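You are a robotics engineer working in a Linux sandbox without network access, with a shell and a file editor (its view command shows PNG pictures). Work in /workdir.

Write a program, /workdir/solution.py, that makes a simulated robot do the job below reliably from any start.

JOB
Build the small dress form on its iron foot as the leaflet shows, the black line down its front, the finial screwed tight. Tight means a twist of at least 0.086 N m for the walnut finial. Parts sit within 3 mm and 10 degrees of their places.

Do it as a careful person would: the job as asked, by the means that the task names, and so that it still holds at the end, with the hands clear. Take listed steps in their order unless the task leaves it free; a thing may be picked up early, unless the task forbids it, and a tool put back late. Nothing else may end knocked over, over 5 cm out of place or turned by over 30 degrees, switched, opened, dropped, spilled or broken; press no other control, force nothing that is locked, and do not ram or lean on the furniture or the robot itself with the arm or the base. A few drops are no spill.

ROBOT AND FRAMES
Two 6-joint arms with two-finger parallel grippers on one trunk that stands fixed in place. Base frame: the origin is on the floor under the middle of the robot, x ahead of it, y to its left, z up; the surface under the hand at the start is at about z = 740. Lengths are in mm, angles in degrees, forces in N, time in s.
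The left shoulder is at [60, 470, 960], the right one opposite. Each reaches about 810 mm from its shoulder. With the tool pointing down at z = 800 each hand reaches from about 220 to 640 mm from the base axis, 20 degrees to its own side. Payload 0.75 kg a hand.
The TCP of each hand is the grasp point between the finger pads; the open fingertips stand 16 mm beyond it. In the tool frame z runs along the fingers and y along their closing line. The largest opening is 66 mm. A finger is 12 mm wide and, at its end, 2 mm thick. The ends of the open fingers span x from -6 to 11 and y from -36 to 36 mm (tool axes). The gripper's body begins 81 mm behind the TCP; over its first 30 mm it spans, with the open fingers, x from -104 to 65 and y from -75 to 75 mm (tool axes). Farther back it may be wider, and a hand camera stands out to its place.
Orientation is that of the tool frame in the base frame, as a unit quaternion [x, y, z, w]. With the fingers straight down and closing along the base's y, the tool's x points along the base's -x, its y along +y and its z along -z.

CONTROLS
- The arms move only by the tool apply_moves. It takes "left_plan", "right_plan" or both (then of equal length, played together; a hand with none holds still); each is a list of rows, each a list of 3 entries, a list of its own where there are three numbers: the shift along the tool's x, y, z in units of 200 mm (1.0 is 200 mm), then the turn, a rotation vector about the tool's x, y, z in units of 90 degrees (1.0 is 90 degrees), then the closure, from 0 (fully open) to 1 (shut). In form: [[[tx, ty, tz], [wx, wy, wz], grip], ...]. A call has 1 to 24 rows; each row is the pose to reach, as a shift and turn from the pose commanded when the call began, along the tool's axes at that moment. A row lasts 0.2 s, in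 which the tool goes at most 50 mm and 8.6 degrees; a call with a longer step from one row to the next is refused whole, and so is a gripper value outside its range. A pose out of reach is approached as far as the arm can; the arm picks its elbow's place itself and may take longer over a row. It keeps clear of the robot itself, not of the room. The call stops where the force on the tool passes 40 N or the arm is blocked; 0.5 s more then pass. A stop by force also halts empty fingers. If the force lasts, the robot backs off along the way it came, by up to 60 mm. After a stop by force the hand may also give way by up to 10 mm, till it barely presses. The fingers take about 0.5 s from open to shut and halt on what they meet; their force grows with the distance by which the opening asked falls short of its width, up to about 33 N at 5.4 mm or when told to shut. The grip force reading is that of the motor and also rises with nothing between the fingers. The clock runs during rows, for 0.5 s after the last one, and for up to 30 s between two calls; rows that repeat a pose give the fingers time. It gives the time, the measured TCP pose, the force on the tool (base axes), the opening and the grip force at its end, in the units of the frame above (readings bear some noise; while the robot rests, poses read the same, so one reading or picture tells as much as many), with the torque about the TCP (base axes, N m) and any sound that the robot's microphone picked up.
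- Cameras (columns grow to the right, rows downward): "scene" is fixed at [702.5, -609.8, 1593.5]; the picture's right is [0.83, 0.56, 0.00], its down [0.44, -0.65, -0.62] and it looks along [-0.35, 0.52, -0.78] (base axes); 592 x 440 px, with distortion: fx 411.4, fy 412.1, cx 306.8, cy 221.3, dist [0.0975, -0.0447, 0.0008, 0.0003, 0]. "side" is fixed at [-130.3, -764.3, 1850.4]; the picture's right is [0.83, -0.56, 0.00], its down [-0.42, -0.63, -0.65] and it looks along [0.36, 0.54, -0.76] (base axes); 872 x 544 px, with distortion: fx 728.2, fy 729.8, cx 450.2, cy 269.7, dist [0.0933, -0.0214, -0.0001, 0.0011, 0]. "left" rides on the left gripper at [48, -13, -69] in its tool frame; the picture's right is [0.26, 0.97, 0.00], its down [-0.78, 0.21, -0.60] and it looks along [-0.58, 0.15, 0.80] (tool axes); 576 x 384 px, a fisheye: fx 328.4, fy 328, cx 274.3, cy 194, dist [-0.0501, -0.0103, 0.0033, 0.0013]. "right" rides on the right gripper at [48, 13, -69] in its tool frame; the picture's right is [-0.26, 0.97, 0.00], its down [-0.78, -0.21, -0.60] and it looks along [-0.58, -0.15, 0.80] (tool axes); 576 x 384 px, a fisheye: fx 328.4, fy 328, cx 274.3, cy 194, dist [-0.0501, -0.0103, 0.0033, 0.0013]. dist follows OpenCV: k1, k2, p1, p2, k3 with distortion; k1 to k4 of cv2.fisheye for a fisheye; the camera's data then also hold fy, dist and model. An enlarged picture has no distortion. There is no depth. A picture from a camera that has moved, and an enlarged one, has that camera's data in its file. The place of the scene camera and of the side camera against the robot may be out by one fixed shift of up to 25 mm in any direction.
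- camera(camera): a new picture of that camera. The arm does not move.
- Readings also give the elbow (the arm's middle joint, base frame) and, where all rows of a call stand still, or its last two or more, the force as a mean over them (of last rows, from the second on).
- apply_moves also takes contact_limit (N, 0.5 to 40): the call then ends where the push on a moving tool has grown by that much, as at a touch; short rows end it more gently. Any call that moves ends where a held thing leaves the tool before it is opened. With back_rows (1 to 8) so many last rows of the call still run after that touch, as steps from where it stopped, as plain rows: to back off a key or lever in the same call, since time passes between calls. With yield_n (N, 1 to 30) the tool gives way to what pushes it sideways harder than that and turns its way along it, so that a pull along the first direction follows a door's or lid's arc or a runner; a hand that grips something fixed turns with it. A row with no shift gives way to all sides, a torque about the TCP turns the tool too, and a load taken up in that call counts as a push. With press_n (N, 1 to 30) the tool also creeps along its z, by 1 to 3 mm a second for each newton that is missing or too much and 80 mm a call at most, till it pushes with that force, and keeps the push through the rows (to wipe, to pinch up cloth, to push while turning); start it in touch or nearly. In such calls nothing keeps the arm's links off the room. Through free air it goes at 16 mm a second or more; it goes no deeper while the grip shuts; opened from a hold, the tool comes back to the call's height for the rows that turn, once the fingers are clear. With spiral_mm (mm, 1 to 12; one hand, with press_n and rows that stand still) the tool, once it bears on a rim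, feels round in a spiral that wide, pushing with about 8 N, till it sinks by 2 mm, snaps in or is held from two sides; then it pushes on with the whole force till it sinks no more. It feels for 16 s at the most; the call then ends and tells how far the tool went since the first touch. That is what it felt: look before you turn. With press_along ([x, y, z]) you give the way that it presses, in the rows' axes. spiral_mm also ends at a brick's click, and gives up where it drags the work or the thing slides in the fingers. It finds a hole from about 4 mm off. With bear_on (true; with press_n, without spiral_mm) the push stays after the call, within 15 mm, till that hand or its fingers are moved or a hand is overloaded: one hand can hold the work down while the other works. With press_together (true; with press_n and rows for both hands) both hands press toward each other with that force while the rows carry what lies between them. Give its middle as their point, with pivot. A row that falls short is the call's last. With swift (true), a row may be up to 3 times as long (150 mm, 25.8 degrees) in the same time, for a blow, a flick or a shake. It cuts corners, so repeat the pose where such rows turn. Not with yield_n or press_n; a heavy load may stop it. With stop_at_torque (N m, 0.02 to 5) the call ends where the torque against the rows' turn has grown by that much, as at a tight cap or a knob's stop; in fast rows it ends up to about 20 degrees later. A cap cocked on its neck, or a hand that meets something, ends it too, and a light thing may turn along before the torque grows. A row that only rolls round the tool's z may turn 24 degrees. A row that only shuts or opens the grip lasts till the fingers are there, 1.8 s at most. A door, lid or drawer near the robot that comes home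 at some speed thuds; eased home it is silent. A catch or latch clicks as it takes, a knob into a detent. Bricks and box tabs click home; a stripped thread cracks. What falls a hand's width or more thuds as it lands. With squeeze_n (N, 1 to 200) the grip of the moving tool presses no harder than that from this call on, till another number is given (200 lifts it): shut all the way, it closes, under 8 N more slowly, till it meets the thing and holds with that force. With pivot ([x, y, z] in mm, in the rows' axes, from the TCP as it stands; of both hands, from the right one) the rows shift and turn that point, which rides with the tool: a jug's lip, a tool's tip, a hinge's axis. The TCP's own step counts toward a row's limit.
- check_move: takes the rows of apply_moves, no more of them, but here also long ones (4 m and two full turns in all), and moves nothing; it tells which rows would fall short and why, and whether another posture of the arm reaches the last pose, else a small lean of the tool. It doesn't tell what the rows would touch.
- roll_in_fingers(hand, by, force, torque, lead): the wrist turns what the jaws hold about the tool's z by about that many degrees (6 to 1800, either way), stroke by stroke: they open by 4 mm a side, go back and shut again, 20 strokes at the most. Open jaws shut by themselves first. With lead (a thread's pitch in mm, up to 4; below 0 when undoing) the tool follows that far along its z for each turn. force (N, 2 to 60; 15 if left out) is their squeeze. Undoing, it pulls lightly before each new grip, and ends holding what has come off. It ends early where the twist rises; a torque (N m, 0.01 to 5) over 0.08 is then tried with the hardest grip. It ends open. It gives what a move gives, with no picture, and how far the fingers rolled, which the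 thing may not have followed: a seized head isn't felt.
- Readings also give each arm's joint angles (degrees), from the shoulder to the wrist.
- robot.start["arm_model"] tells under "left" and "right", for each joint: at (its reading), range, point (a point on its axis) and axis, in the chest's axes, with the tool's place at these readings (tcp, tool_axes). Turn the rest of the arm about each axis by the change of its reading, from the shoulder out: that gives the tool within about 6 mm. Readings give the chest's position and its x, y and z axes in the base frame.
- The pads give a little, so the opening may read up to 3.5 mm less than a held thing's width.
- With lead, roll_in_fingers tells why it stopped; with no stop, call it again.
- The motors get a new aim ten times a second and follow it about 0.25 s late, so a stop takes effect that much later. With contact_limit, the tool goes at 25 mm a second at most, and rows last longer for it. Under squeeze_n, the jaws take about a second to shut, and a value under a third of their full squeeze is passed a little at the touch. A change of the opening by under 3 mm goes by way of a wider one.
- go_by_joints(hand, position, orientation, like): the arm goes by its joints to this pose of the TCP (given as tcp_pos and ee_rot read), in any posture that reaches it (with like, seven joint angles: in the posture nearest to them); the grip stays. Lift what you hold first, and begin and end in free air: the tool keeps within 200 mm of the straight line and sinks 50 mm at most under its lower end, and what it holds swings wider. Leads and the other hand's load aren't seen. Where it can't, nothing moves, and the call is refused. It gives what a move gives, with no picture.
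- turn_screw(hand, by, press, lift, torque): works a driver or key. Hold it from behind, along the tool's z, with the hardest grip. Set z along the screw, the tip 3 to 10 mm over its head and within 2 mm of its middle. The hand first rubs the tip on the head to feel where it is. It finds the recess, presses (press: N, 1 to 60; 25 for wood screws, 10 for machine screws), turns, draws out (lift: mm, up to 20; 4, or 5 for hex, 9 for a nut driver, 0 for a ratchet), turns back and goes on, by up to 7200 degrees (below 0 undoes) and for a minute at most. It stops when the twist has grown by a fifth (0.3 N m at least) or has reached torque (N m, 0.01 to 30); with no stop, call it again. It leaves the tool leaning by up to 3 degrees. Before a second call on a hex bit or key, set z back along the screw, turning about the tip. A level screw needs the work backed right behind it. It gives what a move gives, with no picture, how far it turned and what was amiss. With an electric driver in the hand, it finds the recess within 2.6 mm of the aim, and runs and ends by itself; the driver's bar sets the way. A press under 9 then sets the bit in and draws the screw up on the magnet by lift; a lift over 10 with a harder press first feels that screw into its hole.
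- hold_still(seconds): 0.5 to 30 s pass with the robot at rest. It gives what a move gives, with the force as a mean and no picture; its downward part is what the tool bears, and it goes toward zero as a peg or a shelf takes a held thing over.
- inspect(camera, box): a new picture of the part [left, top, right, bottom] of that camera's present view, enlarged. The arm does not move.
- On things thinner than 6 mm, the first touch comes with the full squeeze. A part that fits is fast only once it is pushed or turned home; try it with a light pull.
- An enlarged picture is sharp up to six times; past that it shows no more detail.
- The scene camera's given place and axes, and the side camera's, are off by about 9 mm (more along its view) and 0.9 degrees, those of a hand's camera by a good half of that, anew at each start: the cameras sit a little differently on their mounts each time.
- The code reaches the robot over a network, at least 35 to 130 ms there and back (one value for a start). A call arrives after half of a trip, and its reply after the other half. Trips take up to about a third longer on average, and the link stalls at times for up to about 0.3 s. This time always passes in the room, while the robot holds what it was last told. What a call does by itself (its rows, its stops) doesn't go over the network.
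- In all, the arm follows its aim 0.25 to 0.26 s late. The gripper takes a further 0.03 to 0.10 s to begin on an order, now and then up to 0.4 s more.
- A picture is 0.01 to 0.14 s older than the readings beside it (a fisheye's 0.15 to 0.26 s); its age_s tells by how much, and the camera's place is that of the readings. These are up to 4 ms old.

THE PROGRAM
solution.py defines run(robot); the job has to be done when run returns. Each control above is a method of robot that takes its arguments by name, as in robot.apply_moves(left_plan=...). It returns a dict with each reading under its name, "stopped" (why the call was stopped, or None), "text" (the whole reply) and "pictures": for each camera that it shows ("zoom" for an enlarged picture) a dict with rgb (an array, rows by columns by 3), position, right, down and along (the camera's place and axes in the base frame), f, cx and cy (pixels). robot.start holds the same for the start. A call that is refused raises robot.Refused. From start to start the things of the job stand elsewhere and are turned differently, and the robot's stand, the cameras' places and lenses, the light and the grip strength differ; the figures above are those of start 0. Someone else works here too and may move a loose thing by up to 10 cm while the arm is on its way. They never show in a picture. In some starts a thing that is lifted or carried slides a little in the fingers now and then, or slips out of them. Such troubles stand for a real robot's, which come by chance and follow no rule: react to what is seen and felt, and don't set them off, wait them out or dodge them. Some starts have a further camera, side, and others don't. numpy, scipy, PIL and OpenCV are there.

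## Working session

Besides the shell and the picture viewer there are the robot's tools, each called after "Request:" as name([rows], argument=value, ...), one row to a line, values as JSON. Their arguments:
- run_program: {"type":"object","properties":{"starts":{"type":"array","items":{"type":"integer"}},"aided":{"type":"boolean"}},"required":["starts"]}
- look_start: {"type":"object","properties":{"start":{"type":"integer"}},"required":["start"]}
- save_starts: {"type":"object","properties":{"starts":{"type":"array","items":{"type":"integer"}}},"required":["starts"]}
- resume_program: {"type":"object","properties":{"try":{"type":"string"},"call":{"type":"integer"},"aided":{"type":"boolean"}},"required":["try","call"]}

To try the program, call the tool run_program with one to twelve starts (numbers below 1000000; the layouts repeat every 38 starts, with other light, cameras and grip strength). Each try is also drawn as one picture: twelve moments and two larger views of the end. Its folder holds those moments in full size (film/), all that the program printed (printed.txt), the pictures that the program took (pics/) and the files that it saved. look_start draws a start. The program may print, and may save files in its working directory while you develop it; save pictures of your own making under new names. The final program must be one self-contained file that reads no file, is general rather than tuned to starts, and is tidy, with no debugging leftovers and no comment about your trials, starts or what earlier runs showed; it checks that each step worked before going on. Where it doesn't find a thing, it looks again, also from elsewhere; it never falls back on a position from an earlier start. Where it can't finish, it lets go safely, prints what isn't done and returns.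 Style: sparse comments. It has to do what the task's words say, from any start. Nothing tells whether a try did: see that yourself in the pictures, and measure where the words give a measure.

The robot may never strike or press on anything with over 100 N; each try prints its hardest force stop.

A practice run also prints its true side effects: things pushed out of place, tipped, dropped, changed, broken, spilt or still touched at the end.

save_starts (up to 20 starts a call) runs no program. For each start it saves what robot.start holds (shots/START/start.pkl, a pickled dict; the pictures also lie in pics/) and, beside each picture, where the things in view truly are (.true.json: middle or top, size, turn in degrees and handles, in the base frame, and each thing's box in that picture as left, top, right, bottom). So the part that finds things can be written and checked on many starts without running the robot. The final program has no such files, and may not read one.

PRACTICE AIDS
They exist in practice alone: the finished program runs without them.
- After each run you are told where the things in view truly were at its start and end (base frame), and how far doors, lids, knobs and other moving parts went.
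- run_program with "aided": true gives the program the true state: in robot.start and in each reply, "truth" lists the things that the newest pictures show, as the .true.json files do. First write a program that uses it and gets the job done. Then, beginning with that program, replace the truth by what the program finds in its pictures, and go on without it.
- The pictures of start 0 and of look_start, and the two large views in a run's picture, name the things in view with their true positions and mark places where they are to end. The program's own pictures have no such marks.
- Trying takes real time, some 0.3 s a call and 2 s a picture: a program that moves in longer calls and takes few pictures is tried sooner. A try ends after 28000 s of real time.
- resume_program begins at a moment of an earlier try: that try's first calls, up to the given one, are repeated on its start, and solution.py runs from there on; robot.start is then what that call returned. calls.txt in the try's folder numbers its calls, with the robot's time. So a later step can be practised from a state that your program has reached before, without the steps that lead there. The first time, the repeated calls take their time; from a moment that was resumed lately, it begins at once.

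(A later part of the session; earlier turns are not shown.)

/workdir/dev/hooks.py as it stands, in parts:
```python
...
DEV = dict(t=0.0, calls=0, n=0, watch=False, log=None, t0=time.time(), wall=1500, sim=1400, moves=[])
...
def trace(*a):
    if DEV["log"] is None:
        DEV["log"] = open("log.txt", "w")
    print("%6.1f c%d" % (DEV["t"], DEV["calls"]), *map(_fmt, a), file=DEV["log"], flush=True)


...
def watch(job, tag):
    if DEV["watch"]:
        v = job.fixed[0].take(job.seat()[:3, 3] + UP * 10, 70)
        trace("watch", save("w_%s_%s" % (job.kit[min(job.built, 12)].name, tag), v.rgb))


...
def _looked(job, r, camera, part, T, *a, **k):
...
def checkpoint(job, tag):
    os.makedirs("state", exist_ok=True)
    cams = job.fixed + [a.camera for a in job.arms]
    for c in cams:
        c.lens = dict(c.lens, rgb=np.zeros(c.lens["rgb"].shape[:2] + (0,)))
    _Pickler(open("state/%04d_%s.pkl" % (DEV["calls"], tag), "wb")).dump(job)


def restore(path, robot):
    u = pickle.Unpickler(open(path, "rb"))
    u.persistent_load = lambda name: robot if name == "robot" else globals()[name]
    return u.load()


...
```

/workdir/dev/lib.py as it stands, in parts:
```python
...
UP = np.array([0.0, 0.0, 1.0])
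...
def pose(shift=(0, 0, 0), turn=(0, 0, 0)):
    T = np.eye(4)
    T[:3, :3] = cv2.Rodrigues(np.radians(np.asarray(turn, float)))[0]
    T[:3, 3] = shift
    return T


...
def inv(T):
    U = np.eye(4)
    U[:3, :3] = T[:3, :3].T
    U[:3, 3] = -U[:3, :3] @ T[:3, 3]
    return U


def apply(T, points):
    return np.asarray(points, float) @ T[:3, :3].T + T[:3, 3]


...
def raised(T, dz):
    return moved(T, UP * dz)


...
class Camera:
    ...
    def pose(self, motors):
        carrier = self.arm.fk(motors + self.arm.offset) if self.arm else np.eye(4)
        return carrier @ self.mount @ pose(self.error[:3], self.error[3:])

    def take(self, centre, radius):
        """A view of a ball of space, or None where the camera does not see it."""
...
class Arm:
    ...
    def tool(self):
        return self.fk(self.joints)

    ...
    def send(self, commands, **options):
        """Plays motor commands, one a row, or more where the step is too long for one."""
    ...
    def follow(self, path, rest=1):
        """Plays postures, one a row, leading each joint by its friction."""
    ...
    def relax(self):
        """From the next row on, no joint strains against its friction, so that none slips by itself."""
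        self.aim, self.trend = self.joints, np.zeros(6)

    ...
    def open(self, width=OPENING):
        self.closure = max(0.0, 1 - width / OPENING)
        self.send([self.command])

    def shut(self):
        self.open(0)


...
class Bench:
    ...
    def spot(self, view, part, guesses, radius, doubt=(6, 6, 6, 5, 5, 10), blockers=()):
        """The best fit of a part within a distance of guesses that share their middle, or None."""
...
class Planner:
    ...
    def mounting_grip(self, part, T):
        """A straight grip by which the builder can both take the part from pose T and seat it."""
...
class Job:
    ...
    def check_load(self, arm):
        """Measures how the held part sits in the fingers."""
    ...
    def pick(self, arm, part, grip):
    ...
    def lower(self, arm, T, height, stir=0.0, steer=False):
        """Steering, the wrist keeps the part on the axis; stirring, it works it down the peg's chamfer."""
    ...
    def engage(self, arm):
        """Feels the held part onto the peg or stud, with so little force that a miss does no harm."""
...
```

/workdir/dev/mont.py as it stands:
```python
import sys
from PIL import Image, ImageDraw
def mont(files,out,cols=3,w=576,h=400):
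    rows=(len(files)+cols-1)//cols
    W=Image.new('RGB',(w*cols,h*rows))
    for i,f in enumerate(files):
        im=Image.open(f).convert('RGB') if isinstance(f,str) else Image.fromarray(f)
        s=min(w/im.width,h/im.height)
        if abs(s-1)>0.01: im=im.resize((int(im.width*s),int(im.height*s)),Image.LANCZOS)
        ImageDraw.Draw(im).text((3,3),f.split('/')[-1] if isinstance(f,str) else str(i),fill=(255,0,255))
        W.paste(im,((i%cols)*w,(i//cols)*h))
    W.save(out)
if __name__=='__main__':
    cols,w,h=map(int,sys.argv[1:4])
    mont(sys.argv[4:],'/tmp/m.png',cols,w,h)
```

```bash
cd /workdir; cat src/f_plan.py; cat dev/hooks.py dev/x1.py dev/w.py dev/build.py dev/ed.py
```

```text
# ---------------------------------------------------------------- planning

STANDOFF = 60.0


def block(x0, x1, y0, y1, z0, z1):
    sides = [np.linspace(a, b, math.ceil((b - a) / 24) + 1) for a, b in ((x0, x1), (y0, y1), (z0, z1))]
    return np.array([p for p in itertools.product(*sides) if any(v in (s[0], s[-1]) for v, s in zip(p, sides))])


# The rail, the camera, the bracket and the wrist.
HAND_POINTS = np.r_[block(-24, 24, -79, 79, -97, -71), block(24, 68, -26, 26, -90, -66),
                    block(-117, -35, -28, 28, -135, -90), block(-36, 36, -36, 36, -225, -100)]
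FINGER_POINTS = np.concatenate([np.linspace(a, b, 6) for a, b in zip(FINGER.points, FINGER.points[4:])])
FOREARM_POINTS = block(-24, 24, -24, 24, 0, LINK)[::2]


def backed(T, distance):
    return T @ pose((0, 0, -distance))


class Grip:
    """A pose of the tool in a part's frame: pads at a point, closing line turned by yaw, fingers leaning about it."""

    def __init__(self, point, yaw, lean, width, cost=0.0):
        self.pose = placed(hinge("z", yaw) @ hinge("y", 180 - lean), PAD, point)
        self.width, self.cost = width, cost + abs(lean) / 30
        self.point, self.yaw, self.lean = point, yaw, lean
        self.opening = min(OPENING, width + 24, 2.1 * width)


def grips_for(part, T):
    leans = (0, 12, -12, 22, -22, 30, -30, 37, -37, 44, -44, 53, -53)
    height = {"foot": 24, "column": 44, "plate": 9.5, "ring": 9.2, "neck": 12, "finial": 15}.get(part.name, 11.5)
    body = part.solids[0]
    width = np.ptp(body.corners[:, 1])
    if part.round:
        level, width = bearing(np.cross(T[2, :3], UP)) + 90, min(width, 29)
        if tilt_of(T) < 60:
            return [Grip(UP * (height + abs(lean) / 20), level + yaw, lean, width)
                    for lean in leans for yaw in range(0, 360, 15)]
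        return [Grip(UP * max(share * part.height, 5), level + yaw, side * lean, width, abs(0.6 - share))
                for lean in (37, 44, 53, 66, 78, 90, 102, 114, 126, 134) for side in (1, -1)
                for yaw in (0, 15, -15, 180, 165, 195) for share in (0.6, 0.2)[:1 + (part.height > 40 and lean > 60)]]
    grips = [Grip((0, body.middle[1], height + abs(lean) / 30), yaw, lean, width) for lean in leans for yaw in (0, 180)]
    if part.name == "shoulder":  # Its sides taper: only its peg gives a hold.
        grips = []
    width = np.ptp(part.solids[1].corners[:, 1])
    return grips + [Grip(UP * (part.height + 7.3 + abs(lean) / 25), yaw + skew, lean, width + abs(skew) / 4,
                         2 * bool(grips) + abs(skew) / 8) for yaw in (0, 180) for skew in (0, 20, -20) for lean in leans]


class Planner:
    def __init__(self, bench):
        self.bench = bench
        self.builder = self.site = self.dock = None
        self.berth = 30

    def body(self, arm, q, width, load=None):
        tool = arm.fk(q)
        forearm = hinge("z", q[0], arm.shoulder) @ hinge("y", q[1]) @ hinge("y", q[2], (CRANK, 0, LINK))
        finger = FINGER_POINTS + [0, width / 2, 0]
        hand = np.r_[finger, finger * [1, -1, 1], HAND_POINTS]
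        if load:
            hand = np.r_[hand, apply(inv(arm.grip), load.corners[::2])]
        return np.r_[apply(tool, hand), apply(forearm, FOREARM_POINTS)]

    def clearance(self, points, things, berth=8):
        """The least distance from the parts, the leaflet and, less strictly, the ground."""
        bench = self.bench
        if bench.leaflet.pose is None:
            return np.minimum(points[:, 2] - bench.table - 120, 730 - points[:, 0]).min()
        least = (points[:, 2] - bench.table - BOARD[2] * (bench.on_board(points) > -1)).min() + 3
        x, y, z = apply(inv(bench.leaflet.pose), points).T
        back, half, top = LEAFLET
        least = min(least, np.maximum.reduce([0.87 * (z * back / top - x), np.abs(y) - half, z - top]).min() - 8)
        for part, T in things:
            near = points[norm(points - apply(T, part.middle)) < part.radius + 40]
            if len(near):
                stacked = T[2, 3] > bench.table + 25
                least = min(least, part.distance(apply(inv(T), near)).min() - berth * stacked)
        return least

    def room(self, arm, postures):
        """The clearance of an arm, as it is now loaded, from everything, the other arm included."""
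        points = np.concatenate([self.body(arm, q, arm.width if arm.load else OPENING, arm.load) for q in postures])
        other = self.other(arm)
        balls = apply(other.tool, [(0, 0, -25), (-25, 0, -105), (0, 0, -195)])
        apart = (norm(points[:, None] - balls) - [70, 100, 60]).min()
        return min(apart, self.clearance(points, self.bench.standing(arm.load)))

    def other(self, arm):
        return next(a for a in self.bench.arms if a is not arm)

    def route(self, arm, goal):
        """Postures that lead to the goal through free air."""
        start = arm.aim

        def lifted(q, z):
            T = arm.fk(q)
            if z <= T[2, 3]:
                return q
            inward = -heading(q[0])
            return next((p for d in range(0, 200, 15)
                         if (p := arm.solve(moved(T, UP * (z - T[2, 3]) + inward * d), 3)) is not None), q)

        def free(stations, margin):
            for a, b in zip(stations, stations[1:]):
                n = int(np.max(np.abs(b - a) / [2, 2, 3, 6, 6, 10])) + 3
                sweep = np.linspace(a, b, n)[1:-1]
                needed = min([margin] + [self.room(arm, [q]) - 2 for q in (a, b) if q is start or q is goal])
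                ends = [self.room(arm, [q]) for q in (a, b) if q is not start and q is not goal]
                if min([self.room(arm, sweep), *ends]) < needed or n > 9 and self.room(arm, sweep[3:-3]) < margin:
                    return False
            return True

        top = max(arm.fk(q)[2, 3] for q in (start, goal))
        heights = sorted([top] + [self.bench.table + z for z in (0, 110, 160, 230, 300, 370, 430)])
        ways = [[lifted(start, z), lifted(goal, z)] for z in heights]
        ways += [[a, np.r_[a[0], PARK[1:]], np.r_[b[0], PARK[1:5], b[5]], b] for a, b in ways[::2]]
        for margin in (22, 10, 2):
            for way in ways:
                stations = [start] + [q for q in way if q is not start and q is not goal] + [goal]
                if free(stations, margin):
                    return stations[1:]
        raise Trouble(f"the {arm.side} arm finds no free way")

    def gaze(self, arm, point, distance, roll=None, slant=0, azimuth=0, aside=40):
        """A posture whose camera sees a point, `aside` degrees off the fingers, from about the given direction."""
        outward = bearing(point - arm.shoulder)
        options = []
        for s, a, r in itertools.product(range(0, 90, 10), (0, 30, -30), range(-160, 180, 20)):
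            sight = hinge("z", outward + azimuth + a, point) @ hinge("y", 180 - s) @ hinge("z", r, (0, 0, -distance))
            q = arm.solve(placed(sight @ hinge("y", aside), arm.camera.mount[:3, 3], sight[:3, 3]), 8)
            if q is not None:
                turn = np.abs(q - arm.aim).max() / 2 if roll is None else abs(wrap(r - roll))
                options.append((abs(s - slant) * 3 + abs(a) / 2 + turn, q))
        return next((q for _, q in sorted(options, key=lambda o: o[0]) if self.room(arm, [q]) > 25), None)

    def reaches(self, arm, T, grip, things):
        """The posture for a grip on a part at pose T, if there is room for it. May narrow the grip's opening."""
        tool = T @ grip.pose
        q = arm.solve(tool, 9) if tool[2, 2] < -0.5 and abs(tool[2, 1]) < 0.4 else None
        if q is None or (above := arm.solve(backed(tool, STANDOFF), 4)) is None:
            return None
        if self.clearance(self.body(arm, above, OPENING), things, self.berth) > 8:
            for opening in (grip.opening, min(grip.opening, grip.width + 8)):
                if self.clearance(self.body(arm, q, opening), things, self.berth) > 3:
                    grip.opening = opening
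                    return q
        return None

    def pickups(self, arm, part, T, things, most=np.inf):
        """The grips by which an arm can take a part at pose T, the best first."""
        options = []
        for grip in grips_for(part, T):
            if grip.cost <= most and (q := arm.solve(T @ grip.pose, 9)) is not None:
                options.append((grip.cost + (abs(q[5] - arm.aim[5]) + abs(q[5]) + abs(q[3])) / 400, grip))
        return (grip for _, grip in sorted(options, key=lambda o: o[0])
                if self.reaches(arm, T, grip, things) is not None)

    def stack(self, part):
        """The form on its site as it will stand before that part goes on, and the part's seat."""
        kit, T = self.bench.kit, self.site
        below = []
        for lower in kit[:kit.index(part)]:
            below.append((lower, T))
            T = raised(T, lower.height)
        return below, T

    def later(self, part):
        """The things that will stand about when it is that part's turn."""
        kit = self.bench.kit
        return self.stack(part)[0] + self.bench.standing(*kit[:kit.index(part) + 1])

    def mounting_grip(self, part, T):
        """A straight grip by which the builder can both take the part from pose T and seat it."""
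        seat = self.stack(part)[1]
        options = []
        for grip in itertools.islice(self.pickups(self.builder, part, T, self.later(part), 0), 6):
            q = self.builder.solve(seat @ grip.pose, 6) if part.keyed else self.builder.ik(T @ grip.pose)
            if q is not None:
                options.append((abs(q[5] - self.builder.ik(T @ grip.pose)[5]) + 10 * len(options), grip))
        return min(options, key=lambda o: o[0])[1] if options else None

    def off_lane(self, points, site):
        """Distance from the line along which the foot slides to a site."""
        start = self.bench.kit[0].pose[:2, 3]
        way, offsets = site[:2] - start, points[..., :2] - start
        return norm(offsets - way * np.clip(offsets @ way / (way @ way + 1e-6), 0, 1)[..., None])

    def board_grid(self, margin, spacing=20):
        x, y = BOARD[:2] - margin
        return apply(self.bench.board.pose, [(a, b, 0) for a in np.linspace(-x, x, int(2 * x / spacing) + 1)
                                             for b in np.linspace(-y, y, int(2 * y / spacing) + 1)])

    def choose_site(self):
        """The arm that builds, a place for the foot over which it can hold its hand upright, and a dock nearby
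        where the other arm can leave parts for it."""
        foot = self.bench.kit[0]
        loose = [part for part, T in self.bench.standing(foot) if across(T[:3, 3], foot.centre) > 10]
        places = np.array([part.centre for part in loose]).reshape(-1, 3)
        sizes = np.array([part.half.max() for part in loose])
        docks, options = self.board_grid(25), []
        for arm in self.bench.arms:
            fetched = (across(places, arm.shoulder) > 590).sum()
            cost = (np.maximum(across(docks, self.other(arm).shoulder) - 580, 0) / 50
                    + np.maximum(across(docks, arm.shoulder) - 570, 0)
                    + (across(docks[:, None], places) < 50 + sizes).sum(1))
            for site in [foot.pose[:3, 3], *self.board_grid(72)]:
                if 330 < across(site, arm.shoulder) < 460:
                    docking = cost + np.maximum(175 - across(docks, site), 0) / 15
                    blocking = (self.off_lane(places, site) < 68 + sizes) | (across(places, site) < 125)
                    total = across(site, foot.centre) / 100 + 1.5 * blocking.sum() + fetched
                    options.append((total + docking.min() * (fetched > 0), arm, site, docks[docking.argmin()]))
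        if not options:
            raise Trouble("neither arm can work over the board")
        _, self.builder, site, self.dock = min(options, key=lambda o: o[0])
        self.site = placed(foot.pose, (0, 0, 0), site)

    def foot_astray(self):
        return across(self.bench.kit[0].centre, self.site[:3, 3]) > 15

    def haul(self, grip):
        """Postures that draw the foot to its site, the hand righting itself on the way."""
        foot = self.bench.kit[0]
        start, way = foot.pose @ grip.pose, (self.site - foot.pose)[:3, 3] * [1, 1, 0]
        way += unit(way) * 10
        return [self.builder.ik(placed(start @ hinge("y", max(grip.lean - 12, 0) * s), PAD,
                                       apply(start, PAD) + way * s - 2 * UP))
                for s in np.linspace(0, 1, int(norm(way) / 14) + 5)]

    def hauling_grip(self):
        foot = self.bench.kit[0]
        outward = bearing(foot.centre + self.site[:3, 3] - 2 * self.builder.shoulder) - yaw_of(foot.pose)
        for lean in range(12, 54, 3):
            grip = Grip(UP * 25, outward, lean, 27)
            if self.reaches(self.builder, foot.pose, grip, []) is not None:
                return grip
        raise Trouble("the foot is out of reach")

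    def lane(self):
        """Points that the foot and the hand will sweep through."""
        foot, grip = self.bench.kit[0], self.hauling_grip()
        rims = [apply(foot.pose, oval(z, 64, n=24)) + (self.site - foot.pose)[:3, 3] * s
                for s in np.linspace(0.1, 1, 15) for z in (2, 20)]
        return np.concatenate(rims + [self.body(self.builder, q, grip.opening) for q in self.haul(grip)[::2]])

    def in_the_way(self):
        """A part that lies in the foot's lane, or could not be reached once the form stands."""
        lane = self.lane() if self.foot_astray() else None
        for part, T in self.bench.standing(self.bench.kit[0]):
            if lane is not None and part.distance(apply(inv(T), lane)).min() < 6:
                return part
            if not self.within_reach(part, self.later(part)) and self.within_reach(part, self.bench.standing(part)):
                return part
        return None

    def within_reach(self, part, things):
        return any(any(self.pickups(arm, part, part.pose, things)) for arm in self.bench.arms)

    def relocation(self, part, for_later):
        """An arm, a grip and a pose on the board from which the builder can mount the part, or None.
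        A part on its side may first have to be laid so that the builder can stand it up."""
        things = self.bench.standing(part)
        lying = tilt_of(part.pose) > 60
        for most, upright in [(1.9, True), (np.inf, True)] + [(np.inf, False)] * lying:
            for arm in (self.builder, self.other(self.builder)):
                grips = (grip for grip in self.pickups(arm, part, part.pose, things, most)
                         if abs(grip.lean) < 60 or not upright)
                grips = list(itertools.islice(grips, 150))
                for grip, T in self.settings(arm, part, grips[::1 + len(grips) // 45], part.pose, for_later, upright):
                    if (self.mounting_grip(part, T) if upright else
                            any(abs(g.lean) < 50 for g in self.pickups(self.builder, part, T, things))):
                        return arm, grip, T
        return None

    def settings(self, arm, part, grips, start, for_later=False, upright=True):
        """Grips and free poses on the board in which an arm can set down a part taken at `start`, the best first."""
        things = self.bench.standing(part)
        lane = self.lane() if self.foot_astray() else np.zeros((1, 3))
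        others = np.concatenate([lane[lane[:, 2] < self.bench.table + 90], *(apply(T, p.corners) for p, T in things)])
        places = self.board_grid(22)
        space = np.min([across(places, other.centre) - other.half.mean() for other, _ in things], 0)
        space = np.minimum(space, self.off_lane(places, self.site[:3, 3]) - 64)
        if for_later:
            space = np.minimum(space, across(places, self.dock) - 50)
        space -= part.half.mean()
        apart, reach = across(places, self.site[:3, 3]), across(places, self.builder.shoulder)
        cost = np.maximum(50 - space, 0) * 4 + np.maximum(180 - apart, 0) * 3 + np.maximum(reach - 550, 0)
        cost += np.maximum((40 if upright else 80) - self.bench.on_board(places), 0) * 2
        cost += across(places, start[:3, 3] if arm is self.builder else arm.shoulder)
        usable = (space > 8) & (reach > 250) & (reach < 578) & (across(places, arm.shoulder) < 740) & bool(grips)
        attitude = spin(0) if upright else spin(-bearing(start[:3, 2])) @ placed(start, part.middle, (0, 0, 0))
        attitude = raised(attitude, -apply(attitude, part.corners)[:, 2].min())
        for place in places[usable][np.argsort(cost[usable])][:80]:
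            options = []
            for grip in grips:
                taken = arm.ik(start @ grip.pose)
                outward = bearing(place - arm.shoulder) - grip.yaw * upright
                for yaw in range(0, 360, 30):
                    T = hinge("z", outward + yaw, place) @ attitude
                    if (q := arm.solve(T @ grip.pose, 9)) is not None:
                        options.append((grip.cost + np.abs(q - taken).max() / 150 + abs(taken[5]) / 400, grip, T))
            for _, grip, T in sorted(options, key=lambda o: o[0])[:12]:
                if part.distance(apply(inv(T), others)).min() > 9 and self.reaches(arm, T, grip, things) is not None:
                    yield grip, T


# ---------------------------------------------------------------- DEV HOOKS
import os, pickle, time, traceback
np.set_printoptions(precision=1, suppress=True, linewidth=220)
DEV = dict(t=0.0, calls=0, n=0, watch=False, log=None, t0=time.time(), wall=1500, sim=1400, moves=[])


class Halt(BaseException):
    pass


def _fmt(v):
    return "%.1f" % v if isinstance(v, (float, np.floating)) else str(v)


def trace(*a):
    if DEV["log"] is None:
        DEV["log"] = open("log.txt", "w")
    print("%6.1f c%d" % (DEV["t"], DEV["calls"]), *map(_fmt, a), file=DEV["log"], flush=True)


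def save(tag, im):
    os.makedirs("v", exist_ok=True)
    DEV["n"] += 1
    cv2.imwrite("v/%03d_%s.jpg" % (DEV["n"], tag), im[..., ::-1], [1, 92])
    return DEV["n"]


def watch(job, tag):
    if DEV["watch"]:
        v = job.fixed[0].take(job.seat()[:3, 3] + UP * 10, 70)
        trace("watch", save("w_%s_%s" % (job.kit[min(job.built, 12)].name, tag), v.rgb))


def _over(view, items):
    im = np.ascontiguousarray(view.rgb).copy()
    for part, T, col in items:
        p, px, _ = view.outline(part, T, 260)
        for x, y in np.round(px[view.clear(p)]).astype(int):
            im[y, x] = col
    return im


class Spy:
    def __init__(self, robot):
        self._r, self.start, self.Refused = robot, robot.start, robot.Refused

    def __getattr__(self, name):
        f = getattr(self._r, name)

        def call(**k):
            if DEV["calls"] <= 1:
                DEV["t0"] = time.time()
            if time.time() - DEV["t0"] > DEV["wall"] or DEV["t"] > DEV["sim"] or os.path.exists("/workdir/STOP"):
                raise Halt()
            r = f(**k)
            DEV["calls"] += 1
            DEV["t"] = r.get("time", DEV["t"])
            DEV["last"] = r
            if r.get("stopped"):
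                trace("STOPPED", name, r["stopped"])
            for line in r["text"].splitlines():
                if "sound" in line.lower() or "heard" in line.lower():
                    trace("SOUND", line)
            return r
        return call


def _wrap(cls, name, after=None, before=None):
    f = getattr(cls, name)

    def g(self, *a, **k):
        if before:
            before(self, *a, **k)
        r = f(self, *a, **k)
        if after:
            after(self, r, *a, **k)
        return r
    setattr(cls, name, g)


def _looked(job, r, camera, part, T, *a, **k):
    view, fit = r
    if view is None:
        return trace("look", part.name, "NO VIEW")
    n = save(part.name, _over(view, [(part, fit.pose, (0, 255, 255))] if fit else [(part, T, (255, 0, 255))]))
    if not fit or fit.quality < SURE or DEV.get("keep"):
        pickle.dump(dict(rgb=view.rgb, f=view.f, centre=view.centre, pose=view.pose, T=T, name=part.name, args=(a, k),
                         fingers=[b[1] for b in view.blockers], poses=[p.pose for p in job.kit]), open("v/%03d.pkl" % n, "wb"))
    trace("look", n, camera.name, part.name, *(("q%.2f s%.2f" % (fit.quality, fit.share), *gap(T, fit.pose)) if fit else ("NONE",)))


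def _surveyed(job, r):
    for a in job.arms:
        trace("cal", a.side, a.offset, a.camera.error, job.bench.table)
    for p in job.kit + [job.bench.board, job.bench.leaflet]:
        trace(" ", p.name, *((p.pose[:3, 3], yaw_of(p.pose), tilt_of(p.pose)) if p.pose is not None else ("MISSING",)))


def _grip(g):
    return "grip(z%.0f y%.0f l%.0f o%.0f)" % (g.point[2], g.yaw, g.lean, g.opening)


_wrap(View, "__init__", lambda s, r, picture, camera: setattr(s, "rgb", picture["rgb"]))
_wrap(Job, "look_at", _looked)
_wrap(Job, "survey", _surveyed)
_wrap(Job, "close_on", lambda s, r, arm, part, grip: trace("closed w", arm.width, *gap(part.pose @ grip.pose, arm.tool)),
      lambda s, arm, part, grip: trace("== TAKE", part.name, arm.side, _grip(grip), part.pose[:3, 3]))
_wrap(Job, "put", None, lambda s, arm, T: trace("put", T[:3, 3]))
_wrap(Planner, "choose_site", lambda s, r: trace("site", s.builder.side, s.site[:3, 3], s.dock))
_wrap(Arm, "send", lambda s, r, *a, **k: DEV["moves"].append(dict(c=DEV["calls"], side=s.side, command=s.command, motors=s.motors, aim=s.aim - s.offset, trend=s.trend, sag=s.sag, n=len(a[0]), load=s.load and s.load.name, force=r[s.side + "_wrist_force"], torque=r[s.side + "_wrist_torque"], who=[f.name for f in traceback.extract_stack()[-9:] if f.name not in ("g", "<lambda>")])))
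_wrap(Job, "hunt", lambda s, r, parts, near=None: parts and trace("hunted", [(p.name, p.pose is not None and (p.pose[:3, 3], round(tilt_of(p.pose)))) for p in parts]))


class _Pickler(pickle.Pickler):
    def persistent_id(self, o):
        if isinstance(o, Spy):
            return "robot"
        return o.__name__ if isinstance(o, type) and globals().get(o.__name__) is o else None


def checkpoint(job, tag):
    os.makedirs("state", exist_ok=True)
    cams = job.fixed + [a.camera for a in job.arms]
    for c in cams:
        c.lens = dict(c.lens, rgb=np.zeros(c.lens["rgb"].shape[:2] + (0,)))
    _Pickler(open("state/%04d_%s.pkl" % (DEV["calls"], tag), "wb")).dump(job)


def restore(path, robot):
    u = pickle.Unpickler(open(path, "rb"))
    u.persistent_load = lambda name: robot if name == "robot" else globals()[name]
    return u.load()


_run = run


def run(robot):
    try:
        pickle.dump(robot.start, open("start.pkl", "wb"))
        DEV.get("main", _run)(Spy(robot))
    except Halt:
        trace("HALT")
    except Exception:
        trace(traceback.format_exc())
    pickle.dump(DEV["moves"], open("moves.pkl", "wb"))
    trace("END cpu %.0f wall %.0f" % (time.process_time(), time.time() - DEV["t0"]))
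DEV.update(watch=True, wall=420, sim=1e9)
def main(robot):
    job = restore("/workdir/runs/008_start7/state/0526_step.pkl", robot)
    arm = job.plan.builder; part = job.kit[12]
    grip = job.plan.mounting_grip(part, part.pose)
    grip.pose = grip.pose @ pose((1.5, 0, 0))
    job.pick(arm, part, grip)
    seat = job.engage(arm)
    trace("in hand", inv(arm.grip)[:3, 3])
    checkpoint(job, "hover"); watch(job, "hover")
    job.lower(arm, seat, 5); job.lower(arm, seat, 4, 3); job.check_load(arm); watch(job, "low")
    checkpoint(job, "low")
    for by in (360, 1440, 1440, 1440):
        reply = arm.read(robot.roll_in_fingers(hand=arm.side, by=by, force=15, torque=0.12, lead=1))
        trace(reply["text"], *gap(seat, arm.load_pose), [k for k in reply])
        job.look_at(arm.camera, part, arm.load_pose); watch(job, "rolled")
        if "twist" in reply["text"] or reply["stopped"]:
            break
DEV["main"] = main
DEV["watch"]=True
import glob,sys
def source(extra=()):
    return ''.join(open(f).read() for f in sorted(glob.glob('/workdir/src/*.py'))+list(extra))
if __name__=='__main__':
    open('/workdir/solution.py','w').write(source(sys.argv[1:])); open('/workdir/dev/lib.py','w').write(source())
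def sub(f,*pairs):
    s=open(f).read()
    for a,b in pairs:
        assert s.count(a)==1,(f,a,s.count(a)); s=s.replace(a,b)
    open(f,'w').write(s)
def cut(f,a,b,new):
    s=open(f).read(); i=s.index(a); j=s.index(b,i) if b else len(s); open(f,'w').write(s[:i]+new+s[j:])
```

```bash
cd /workdir; cat runs/010_start7/log.txt | cut -c1-260; ls runs/010_start7 runs/010_start7/state runs/010_start7/v; cat runs/010_start7/calls.txt | tail -40 | cut -c1-150
```

```text
   0.0 c0 == TAKE finial left grip(z15 y311 l0 o49) [335.5  87.  748.9]
 784.4 c2 look 1 left finial q0.87 s1.00 [ 1.1  1.3 -0.1] [ 0.8 -1.4  1.3]
 789.0 c5 closed w 24.4 [ 1.2  0.7 -0.7] [ 0.2 -0.3 -0.3]
 794.7 c9 look 2 left finial q0.80 s0.67 [ 0.4 -0.3 -0.2] [ 0.2  0.4 -0.9]
 795.9 c10 trim [ 1.4  0.2 -0.5] [-1.3 -0.9 14.2] [ 0.2  0.1 -0.2]
 796.8 c11 trim [ 0.7  0.7 -0.5] [-0.3 -0.6 13.5] [ 0.2 -0.1 -0.2]
 797.6 c12 in hand [ 0.6 -0.1 23.5]
 797.6 c13 watch 3
 799.2 c14 lower 5 0.0 [0.6 0.1 5.9] [1.1 0.9 0.4]
 802.8 c15 lower 4 3 [-0.4 -0.3  4.9] [1.4 1.3 0.2]
 802.8 c16 look 4 left finial q0.75 s0.65 [ 0.2  0.  -0.5] [-0.1  0.4  0.2]
 802.8 c17 watch 5
 830.6 c18 time: 830.6
left_tcp_pos: [446.2, 225.4, 1065.2]
left_ee_rot: [0.254, 0.966, 0.044, 0.009]
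left_wrist_force: [-3.1, 2.6, -1.9]
left_mean force: [-3.27, 2.28, -1.89]
left_wrist_torque: [-0.01, -0.01, 0.01]
left_width: 38.9
left_grip_force: 0.1
left_joint angles: [34.5, 20.9, 0.0, 60.4, -5.1, 99.4, 4.2]
left_elbow: [194.0, 378.0, 1219.0]
right_tcp_pos: [284.7, -470.4, 1094.6]
right_ee_rot: [-0.024, 1.0, 0.01, 0.009]
right_wrist_force: [-0.1, 0.7, 0.4]
right_mean force: [-0.19, 0.09, -0.01]
right_wrist_torque: [0.0, 0.01, 0.01]
right_width: 39.2
right_grip_force: 0.1
right_joint angles: [-1.1, -25.6, 0.0, 108.3, 1.1, 96.4, -3.7]
right_elbow: [-16.2, -469.1, 1256.0]
chest position: [-0.1, 0.1, 960.1]
chest axes: [[1.0, 0.0, 0.0], [0.0, 1.0, 0.0], [0.0, 0.0, 1.0]]
fingers rolled: 360.0
strokes: 4 [ 3.2 -1.8  6.1] [2.  2.5 1.6] ['stopped', 'text', 'time', 'left_tcp_pos', 'left_ee_rot', 'left_wrist_force', 'left_mean force', 'left_wrist_torque', 'left_width', 'left_grip_force', 'left_joint angles', 'left_elbow', 'right_tcp_pos', 'right_ee_rot'
 830.6 c19 look 6 left finial NONE
 830.6 c20 watch 7
 895.8 c21 STOPPED roll_in_fingers the grip shut on nothing
 895.8 c21 SOUND heard: thud, thud
 895.8 c21 time: 895.8
left_tcp_pos: [449.8, 221.2, 1063.5]
left_ee_rot: [-0.032, 0.999, 0.037, 0.021]
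left_wrist_force: [0.8, 0.0, 0.6]
left_mean force: [0.94, -0.45, 0.4]
left_wrist_torque: [0.04, 0.04, -0.02]
left_width: 0.0
left_grip_force: 16.9
left_joint angles: [34.7, 22.0, 0.0, 59.0, -4.9, 99.5, 37.5]
left_elbow: [197.9, 375.0, 1215.8]
right_tcp_pos: [284.7, -470.5, 1094.6]
right_ee_rot: [-0.024, 1.0, 0.01, 0.009]
right_wrist_force: [0.4, -0.8, -0.1]
right_mean force: [0.12, 0.06, -0.01]
right_wrist_torque: [0.0, 0.04, -0.02]
right_width: 39.2
right_grip_force: 0.0
right_joint angles: [-1.1, -25.6, 0.0, 108.3, 1.1, 96.4, -3.7]
right_elbow: [-16.2, -469.1, 1256.0]
chest position: [-0.1, 0.1, 960.1]
chest axes: [[1.0, 0.0, 0.0], [0.0, 1.0, 0.0], [0.0, 0.0, 1.0]]
heard: thud, thud
fingers rolled: 870.0
strokes: 6
stopped: the grip shut on nothing [ 6.8 -6.2  4.5] [ 1.9  2.  34.7] ['stopped', 'text', 'time', 'left_tcp_pos', 'left_ee_rot', 'left_wrist_force', 'left_mean force', 'left_wrist_torque', 'left_width', 'left_grip_force', 'left_joint angles', 'left_elbow', 'righ
 895.8 c22 look 8 left finial NONE
 895.8 c23 watch 9
 895.8 c23 END cpu 1 wall 296
runs/010_start7:
calls.txt
film
film.png
log.txt
moves.pkl
pics
printed.txt
solution.py
start.pkl
state
v

runs/010_start7/state:
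0012_hover.pkl
0017_low.pkl

runs/010_start7/v:
001_finial.jpg
002_finial.jpg
003_w_finial_hover.jpg
004_finial.jpg
005_w_finial_low.jpg
006.pkl
006_finial.jpg
007_w_finial_rolled.jpg
008.pkl
008_finial.jpg
009_w_finial_rolled.jpg
510 761.4 s apply_moves
511 762.5 s apply_moves
512 763.9 s apply_moves
513 765.0 s apply_moves
514 765.1 s inspect
515 769.7 s apply_moves
516 770.0 s inspect
517 771.3 s apply_moves
518 772.9 s apply_moves
519 774.5 s apply_moves
520 775.5 s apply_moves
521 777.0 s apply_moves
522 777.1 s inspect
523 778.4 s apply_moves
524 779.6 s apply_moves
525 780.7 s apply_moves
526 782.3 s apply_moves
527 784.4 s apply_moves
528 784.5 s inspect
529 785.8 s apply_moves
530 787.4 s apply_moves
531 789.0 s apply_moves
532 790.0 s apply_moves
533 793.5 s apply_moves
534 794.7 s apply_moves
535 794.9 s inspect
536 795.9 s apply_moves
537 796.8 s apply_moves
538 797.6 s apply_moves
539 797.7 s inspect
540 799.2 s apply_moves
541 802.8 s apply_moves
542 803.0 s inspect
543 803.2 s inspect
544 830.6 s roll_in_fingers
545 830.8 s inspect
546 831.0 s inspect
547 895.8 s roll_in_fingers
548 896.0 s inspect
549 896.2 s inspect
```

```bash
cd /workdir; cat runs/010_start7/printed.txt | head; cat > dev/x2.py <<'EOF'
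DEV.update(watch=True, wall=600, sim=1e9, keep=True)
def roll(arm, angle, step=22.9, **options):
    n = math.ceil(abs(angle - arm.command[5]) / step)
    path = list(np.linspace(arm.command, np.r_[arm.command[:5], angle], n + 1)[1:])
    k = min(24, int(170 / step))
    for first in range(0, n, k):
        try:
            r = arm.send(path[first:first + k], **options)
        except Trouble as t:
            trace(DEV["last"]["text"])
            return False
        trace("rolled", arm.motors[5], "lag", 10 * (arm.motors - arm.command), "w", arm.width, "F", r[arm.side + "_wrist_force"], "T", r[arm.side + "_wrist_torque"], "g", r[arm.side + "_grip_force"], arm.tool[:3, 3])
    arm.aim = arm.joints
    return True
def see(job, arm, seat):
    part, ring = job.kit[12], job.kit[11]
    view = arm.camera.take(seat[:3, 3] + UP * 8, 40)
    f = job.bench.spot(view, part, [raised(seat, 3)], 10, (4, 4, 4, 2, 2, 6))
    _looked(job, (view, f), arm.camera, part, seat)
    g = job.bench.spot(view, ring, [ring.pose], 10, (4, 4, 4, 2, 2, 6), [(part.solids[0], f.pose if f else seat, 1.0)])
    _looked(job, (view, g), arm.camera, ring, ring.pose)
    if f:
        trace("finial in tool", apply(inv(arm.tool), apply(f.pose, UP * 14)))
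def main(robot):
    job = restore("/workdir/runs/008_start7/state/0526_step.pkl", robot)
    arm = job.plan.builder; part = job.kit[12]
    grip = job.plan.mounting_grip(part, part.pose)
    grip.pose = grip.pose @ pose((1.5, 0, 0))
    job.pick(arm, part, grip)
    seat = job.engage(arm)
    trace("in hand", inv(arm.grip)[:3, 3])
    job.lower(arm, seat, 5); job.lower(arm, seat, 3, 3); job.check_load(arm); watch(job, "low")
    arm.relax(); arm.follow([arm.aim], 0)
    checkpoint(job, "low")
    for stroke in range(9):
        free = roll(arm, 160, stop_at_torque=0.06, squeeze_n=10)
        watch(job, "rolled")
        if not free:
            break
        arm.open(arm.width + 14)
        see(job, arm, seat)
        roll(arm, -160)
        see(job, arm, seat)
        checkpoint(job, "open")
        arm.shut()
    checkpoint(job, "stopped")
    r = robot.hold_still(seconds=1); trace(r["text"][:330])
    arm.open(arm.width + 14)
    see(job, arm, seat); watch(job, "end")
DEV["main"] = main
EOF
python3 dev/build.py dev/hooks.py dev/x2.py
```

```text
(no output)
```

Request:
resume_program(try="008_start7", call=526)

```text
start 7: the program ran to its end; ended at 896 s after 86 calls; force stops 0; side effects: form knob is still touched; picture: runs/011_start7/film.png
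truly, at the start (base frame, mm): black iron foot middle [501.0, 62.0, 763.0], turned -9.0 degrees; walnut column middle [453.0, 440.0, 781.0], turned 10.0 degrees; walnut hem plate middle [589.0, 180.0, 760.0], turned 0.0 degrees; linen hem section middle [335.0, -283.0, 765.0], turned 8.0 degrees; linen hip section middle [478.0, 354.0, 765.0], turned -177.0 degrees; linen belly section middle [529.0, -122.0, 765.0], turned 159.0 degrees; linen waist section middle [341.0, 334.0, 765.0], turned 151.0 degrees; linen rib section middle [462.0, -318.0, 763.0], turned -20.0 degrees; linen bust section middle [600.0, 305.0, 765.0], turned 21.0 degrees; linen shoulder section middle [355.0, -82.0, 765.0], turned 170.0 degrees; linen neck middle [474.0, -194.0, 769.0], turned 146.0 degrees; silver neck ring middle [324.0, -195.0, 754.0], turned 66.0 degrees; walnut finial middle [350.0, 143.0, 761.0], turned -94.0 degrees; dress form work board middle [461.0, 84.0, 744.0], turned -94.0 degrees
truly, at the end (base frame, mm): black iron foot middle [439.0, 234.0, 763.0], turned -10.0 degrees; walnut column middle [440.0, 233.0, 801.0], turned -13.0 degrees; walnut hem plate middle [442.0, 234.0, 835.0], turned -17.0 degrees; linen hem section middle [442.0, 234.0, 854.0], turned -17.0 degrees; linen hip section middle [444.0, 234.0, 878.0], turned -18.0 degrees; linen belly section middle [445.0, 232.0, 902.0], turned -20.0 degrees; linen waist section middle [445.0, 230.0, 925.0], turned -22.0 degrees; linen rib section middle [445.0, 227.0, 949.0], turned -24.0 degrees; linen bust section middle [446.0, 225.0, 973.0], turned -25.0 degrees; linen shoulder section middle [449.0, 227.0, 997.0], turned -27.0 degrees; linen neck middle [451.0, 227.0, 1025.0], turned -27.0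 degrees; silver neck ring middle [452.0, 227.0, 1030.0], turned 100.0 degrees; walnut finial middle [452.0, 227.0, 1047.0], turned -86.0 degrees; dress form work board middle [461.0, 84.0, 744.0], turned -94.0 degrees
```

```bash
cd /workdir; grep -v "^right_\|^chest\|elbow" runs/011_start7/log.txt | cut -c1-230; python3 dev/mont.py 4 400 400 runs/011_start7/v/*_w_*.jpg
```

```text
   0.0 c0 == TAKE finial left grip(z15 y311 l0 o49) [335.5  87.  748.9]
 784.4 c2 look 1 left finial q0.87 s1.00 [ 1.1  1.3 -0.1] [ 0.8 -1.4  1.3]
 788.5 c5 closed w 24.4 [ 0.1  0.2 -0.7] [ 0.1  0.3 -0. ]
 794.2 c9 look 2 left finial q0.80 s0.65 [ 0.2 -0.2 -0.8] [ 0.5  0.7 -0.4]
 795.4 c10 trim [ 0.4  1.2 -1.2] [ 0.  -0.4 14.8] [ 0.1  0.2 -0.3]
 796.3 c11 trim [ 0.1 -1.  -0.5] [-1.7  0.9 14.7] [ 0.3  0.7 -0.1]
 797.1 c12 in hand [ 0.6 -0.1 24.1]
 798.5 c13 lower 5 0.0 [ 1.5 -0.4  5.1] [ 0.9  1.3 -0.1]
 802.0 c14 lower 3 3 [ 0.8 -0.5  4.8] [1.1 1.9 0.1]
 802.0 c15 look 3 left finial q0.74 s0.65 [ 0.3  0.  -0.5] [-0.   0.4  0.1]
 802.0 c16 watch 4
 806.0 c18 rolled 138.9 lag [-0.1  8.2  7.9  0.2  0.2 -8.6] w 24.9 F [-0.7, 0.9, -0.8] T [0.04, -0.01, 0.03] g 10.3 [ 437.6  230.6 1063.9]
 806.8 c19 rolled 159.2 lag [-0.1  8.3  7.5  0.4  0.1 -7.8] w 24.9 F [-0.3, 0.9, 0.0] T [0.0, 0.03, 0.06] g 9.8 [ 437.8  230.6 1064. ]
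 806.8 c20 watch 5
 808.0 c22 look 6 left finial q0.85 s1.00 [-0.6  1.8  4.4] [0.5 0.8 1. ]
 808.0 c22 look 7 left ring q0.81 s0.54 [ 0.1  2.3 -0.3] [ 0.3  0.6 -0.4]
 808.0 c22 finial in tool [-2.4 -2.4 11.1]
 810.2 c23 rolled 0.8 lag [-0.5  7.   9.2  0.6 -1.7  7.8] w 38.9 F [1.4, -0.5, 0.1] T [0.0, -0.01, -0.02] g 0.0 [ 437.6  230.4 1064.2]
 812.3 c24 rolled -159.4 lag [-0.9  8.5  6.9 -0.7 -0.2  5.7] w 38.9 F [0.2, -0.3, 0.3] T [0.0, 0.04, -0.04] g 0.0 [ 437.5  229.6 1064.2]
 812.3 c25 look 8 left finial q0.82 s1.00 [-0.   1.5  4.7] [ 0.4 -0.3 -1.5]
 812.3 c25 look 9 left ring NONE
 812.3 c25 finial in tool [-3.5 -0.9 10.9]
 816.5 c27 rolled -0.6 lag [-0.5  7.5  7.9  1.8 -0.1 -6.5] w 24.6 F [0.8, -0.3, 0.0] T [0.05, 0.01, 0.0] g 8.9 [ 437.7  230.8 1064.4]
 818.5 c28 rolled 159.0 lag [  0.1   7.1   8.4  -0.1  -1.  -10. ] w 24.6 F [-1.5, 0.9, -0.3] T [0.01, -0.04, 0.04] g 7.6 [ 437.7  230.5 1064.5]
 818.5 c29 watch 10
 819.7 c31 look 11 left finial q0.76 s1.00 [-1.   1.9  3.8] [-0.9 -0.3  0.6]
 819.7 c31 look 12 left ring q0.80 s0.49 [-1.   2.7 -0.5] [ 0.3  0.4 -0.7]
 819.7 c31 finial in tool [-2.9 -2.6 12. ]
 822.0 c32 rolled 0.7 lag [ 0.1  7.1  8.4  0.9 -2.   7. ] w 38.6 F [0.8, -0.3, 1.2] T [0.02, 0.04, -0.05] g 0.1 [ 438.2  230.7 1064.5]
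 824.0 c33 rolled -159.5 lag [-0.4  7.9  7.2  1.6  0.5  5. ] w 38.6 F [-1.1, 1.2, -0.6] T [-0.03, -0.01, -0.05] g 0.1 [ 437.8  230.8 1064.5]
 824.0 c34 look 13 left finial q0.86 s1.00 [-1.4  2.5  3.5] [ 0.2  0.8 -1.5]
 824.0 c34 look 14 left ring q0.81 s0.43 [-0.8  2.8 -0.1] [-0.3  0.3 -0.3]
 824.0 c34 finial in tool [-4.1  0.3 12.5]
 829.3 c36 rolled -0.7 lag [-0.1  6.6  8.3  1.  -1.  -7.2] w 24.9 F [-1.7, 1.3, 0.1] T [-0.03, 0.01, 0.05] g 9.1 [ 437.8  230.9 1064.9]
 831.3 c37 rolled 159.1 lag [-0.4  8.   6.2  0.9  0.9 -9.1] w 24.9 F [-1.2, -0.2, -0.2] T [-0.01, 0.01, 0.01] g 8.8 [ 437.8  230.5 1065. ]
 831.3 c38 watch 15
 832.5 c40 look 16 left finial q0.79 s1.00 [-1.7  2.7  2.7] [0.8 0.5 0.7]
 832.5 c40 look 17 left ring q0.82 s0.48 [-1.1  3.  -0.3] [0.1 0.2 0.2]
 832.5 c40 finial in tool [-4.4 -3.  13.6]
 834.8 c41 rolled 0.7 lag [-0.4  7.3  7.   1.4  1.6  6.8] w 38.9 F [0.5, -1.1, 0.5] T [0.04, 0.05, -0.02] g 0.1 [ 437.4  231.  1065.1]
 836.8 c42 rolled -159.3 lag [-0.2  7.6  6.7 -0.5 -1.5  7.4] w 38.9 F [1.4, -0.6, 0.5] T [0.06, 0.02, -0.02] g 0.0 [ 438.1  229.9 1065. ]
 836.8 c43 look 18 left finial q0.81 s1.00 [-1.   2.1  3. ] [ 0.3 -0.4 -0.8]
 836.8 c43 look 19 left ring q0.79 s0.44 [-0.7  2.3 -0.1] [-0.4  0.1  0.2]
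 836.8 c43 finial in tool [-4.6  0.3 13.4]
 842.4 c45 rolled -0.6 lag [-0.3  7.3  6.6  1.1  3.6 -6.1] w 23.5 F [-1.2, 0.7, -0.1] T [0.04, -0.04, 0.05] g 8.0 [ 436.9  231.2 1065.3]
 844.6 c46 rolled 159.5 lag [ 0.3  8.1  6.6 -0.1 -2.9 -5.2] w 23.2 F [1.3, -0.5, 0.1] T [-0.03, -0.01, 0.02] g 9.4 [ 438.9  230.  1064.6]
 844.6 c47 watch 20
 845.8 c49 look 21 left finial q0.81 s1.00 [-1.5  2.5  2.1] [-0.9 -0.   0.4]
 845.8 c49 look 22 left ring q0.77 s0.38 [-1.2  3.3 -0.3] [ 0.2  0.2 -0.2]
 845.8 c49 finial in tool [-4.4 -2.9 13.8]
 848.0 c50 rolled 0.7 lag [ 0.3  6.9  8.6 -0.2 -2.4  7. ] w 37.2 F [1.5, -1.0, 0.1] T [0.04, -0.01, -0.01] g 0.1 [ 438.1  230.5 1064.6]
 850.3 c51 rolled -159.9 lag [-0.2  6.9  8.5  1.9 -2.   1.5] w 37.2 F [-0.1, -0.5, 0.2] T [-0.02, 0.0, -0.04] g 0.1 [ 438.2  230.8 1064.6]
 850.3 c52 look 23 left finial q0.88 s1.00 [-1.7  2.8  1.9] [-0.1  0.7 -0.9]
 850.3 c52 look 24 left ring q0.80 s0.43 [-1.1  3.1  0.1] [-0.3  0.2 -0.3]
 850.3 c52 finial in tool [-4.8  0.7 14.1]
 855.0 c54 rolled -1.0 lag [-0.2  6.7  8.7  1.  -1.4 -9.9] w 24.9 F [-0.8, 0.4, 0.3] T [0.02, -0.02, 0.07] g 8.9 [ 437.8  230.8 1064.6]
 857.0 c55 rolled 159.2 lag [-0.   7.7  7.   0.9  0.3 -7.6] w 24.9 F [-0.6, 0.6, -0.4] T [0.0, -0.01, 0.05] g 9.1 [ 437.9  230.8 1064.8]
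 857.0 c56 watch 25
 858.2 c58 look 26 left finial q0.81 s1.00 [-1.8  3.1  1.1] [1.2 0.2 0.1]
 858.2 c58 look 27 left ring q0.82 s0.48 [-1.4  3.2 -0.4] [ 0.2  0.2 -0.7]
 858.2 c58 finial in tool [-4.2 -3.1 15.1]
 860.5 c59 rolled 0.7 lag [-0.1  7.   7.9  1.7 -0.1  7. ] w 38.9 F [-1.9, 2.3, -1.1] T [-0.06, -0.02, -0.02] g 0.0 [ 437.8  231.1 1064.8]
 862.5 c60 rolled -159.4 lag [-0.4  6.8  8.3 -0.4 -2.2  6.2] w 38.9 F [-0.1, -0.7, -0.5] T [-0.02, -0.01, -0.06] g 0.0 [ 437.8  230.  1064.8]
 862.5 c61 look 28 left finial q0.80 s1.00 [-1.8  2.6  1. ] [-0.3  0.1  0.3]
 862.5 c61 look 29 left ring NONE
 862.5 c61 finial in tool [-5.3  0.2 15.1]
 867.8 c63 rolled -0.5 lag [-0.1  6.8  7.6  1.4  2.  -4.9] w 24.1 F [-2.0, 2.3, -0.9] T [0.0, -0.04, 0.01] g 9.1 [ 437.2  231.3 1065.2]
 869.8 c64 rolled 159.1 lag [-0.3  7.5  6.5  0.9 -1.6 -9.1] w 24.1 F [0.8, -0.5, -0.3] T [0.0, 0.03, 0.03] g 8.4 [ 438.4  230.2 1065.1]
 869.8 c65 watch 30
 871.0 c67 look 31 left finial q0.80 s1.00 [-1.6  2.6  0.2] [-0.6  0.4  0.2]
 871.0 c67 look 32 left ring q0.82 s0.47 [-1.4  3.  -0.4] [ 0.3  0.2 -0.7]
 871.0 c67 finial in tool [-3.8 -2.9 16.4]
 873.2 c68 rolled 0.8 lag [-0.1  7.4  6.4 -0.2 -0.8  8.3] w 38.1 F [0.8, 0.1, 0.4] T [0.0, 0.06, -0.02] g 0.0 [ 438.1  230.2 1065.3]
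 875.3 c69 rolled -159.1 lag [-0.2  6.5  8.4 -0.6 -1.   9. ] w 38.1 F [0.9, 0.1, 0.3] T [0.04, 0.04, -0.03] g 0.1 [ 437.4  230.3 1065. ]
 875.3 c70 look 33 left finial q0.87 s1.00 [-1.9  2.8 -0.1] [-0.5  0.9 -0.5]
 875.3 c70 look 34 left ring NONE
 875.3 c70 finial in tool [-4.9 -0.1 16.5]
 880.5 c72 rolled -0.6 lag [-0.2  6.7  7.9  1.  -0.7 -6.2] w 24.6 F [-0.1, -0.4, 0.2] T [-0.01, 0.02, 0.06] g 8.2 [ 437.8  230.8 1065. ]
 882.7 c73 rolled 159.6 lag [-0.1  6.8  7.8  0.4 -1.3 -4.4] w 24.6 F [-0.8, 0.9, 0.1] T [-0.02, -0.02, 0.05] g 8.5 [ 437.9  230.5 1065.1]
 882.7 c74 watch 35
 883.9 c76 look 36 left finial q0.83 s1.00 [-1.7  2.4 -0.9] [-0.3  0.1  0.6]
 883.9 c76 look 37 left ring q0.82 s0.47 [-1.5  2.6 -0.5] [ 0.1  0.1 -0.3]
 883.9 c76 finial in tool [-4.2 -3.2 17.5]
 886.1 c77 rolled 0.7 lag [ 0.1  7.5  6.2 -0.8  1.5  7. ] w 38.6 F [-1.4, 0.9, -0.8] T [0.02, -0.04, -0.04] g 0.0 [ 437.4  230.4 1065.3]
 888.2 c78 rolled -159.1 lag [ 0.1  7.8  5.8 -1.9  1.4  9.2] w 38.6 F [-0.2, 1.1, -0.7] T [-0.02, 0.0, -0.04] g 0.1 [ 437.4  230.  1065.3]
 888.2 c79 look 38 left finial q0.84 s1.00 [-1.1  2.6 -0.6] [ 0.5 -0.4  1.4]
 888.2 c79 look 39 left ring NONE
 888.2 c79 finial in tool [-4.5 -0.5 17.3]
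 892.7 c81 STOPPED apply_moves stopped in row 7 (left hand): the held thing left the tool; the commanded pose is now the measured one
 892.7 c81 time: 892.7
left_tcp_pos: [443.1, 227.3, 1065.7]
left_ee_rot: [0.278, 0.96, 0.034, 0.015]
left_wrist_force: [0.2, 0.0, 0.6]
left_wrist_torque: [0.07, 0.01, 0.01]
left_width: 8.4
left_grip_force: 0.0
left_joint angles: [34.2, 19.1, 0.0, 63.0, -4.2, 97.5, 1.3]
left joints allow a turn about the tool's z of: [170.0, -170.0]
stopped in row 7 (left hand): the held thing left the tool; the commanded pose is now the measured one
 892.7 c82 watch 40
 894.5 c83 time: 894.5
left_tcp_pos: [443.3, 227.8, 1065.8]
left_ee_rot: [0.277, 0.96, 0.035, 0.016]
left_wrist_force: [0.0, -0.5, 0.0]
left_mean force: [-0.28, 0.24, -0.04]
left_wrist_torque: [0.02, 0.07, 0.02]
left_width: 0.8
left_grip_force: 0.0
left_joint angles: [34.2, 19.1, 0.0, 63.0, -4.4, 97.5, 1.4]
 895.6 c85 look 41 left finial q0.70 s0.51 [12.6 -5.6 -0.4] [ 0.1  0.2 -0.3]
 895.6 c85 look 42 left ring NONE
 895.6 c85 finial in tool [-12.3   2.7  16.8]
 895.6 c86 watch 43
 895.6 c86 END cpu 2 wall 292
```

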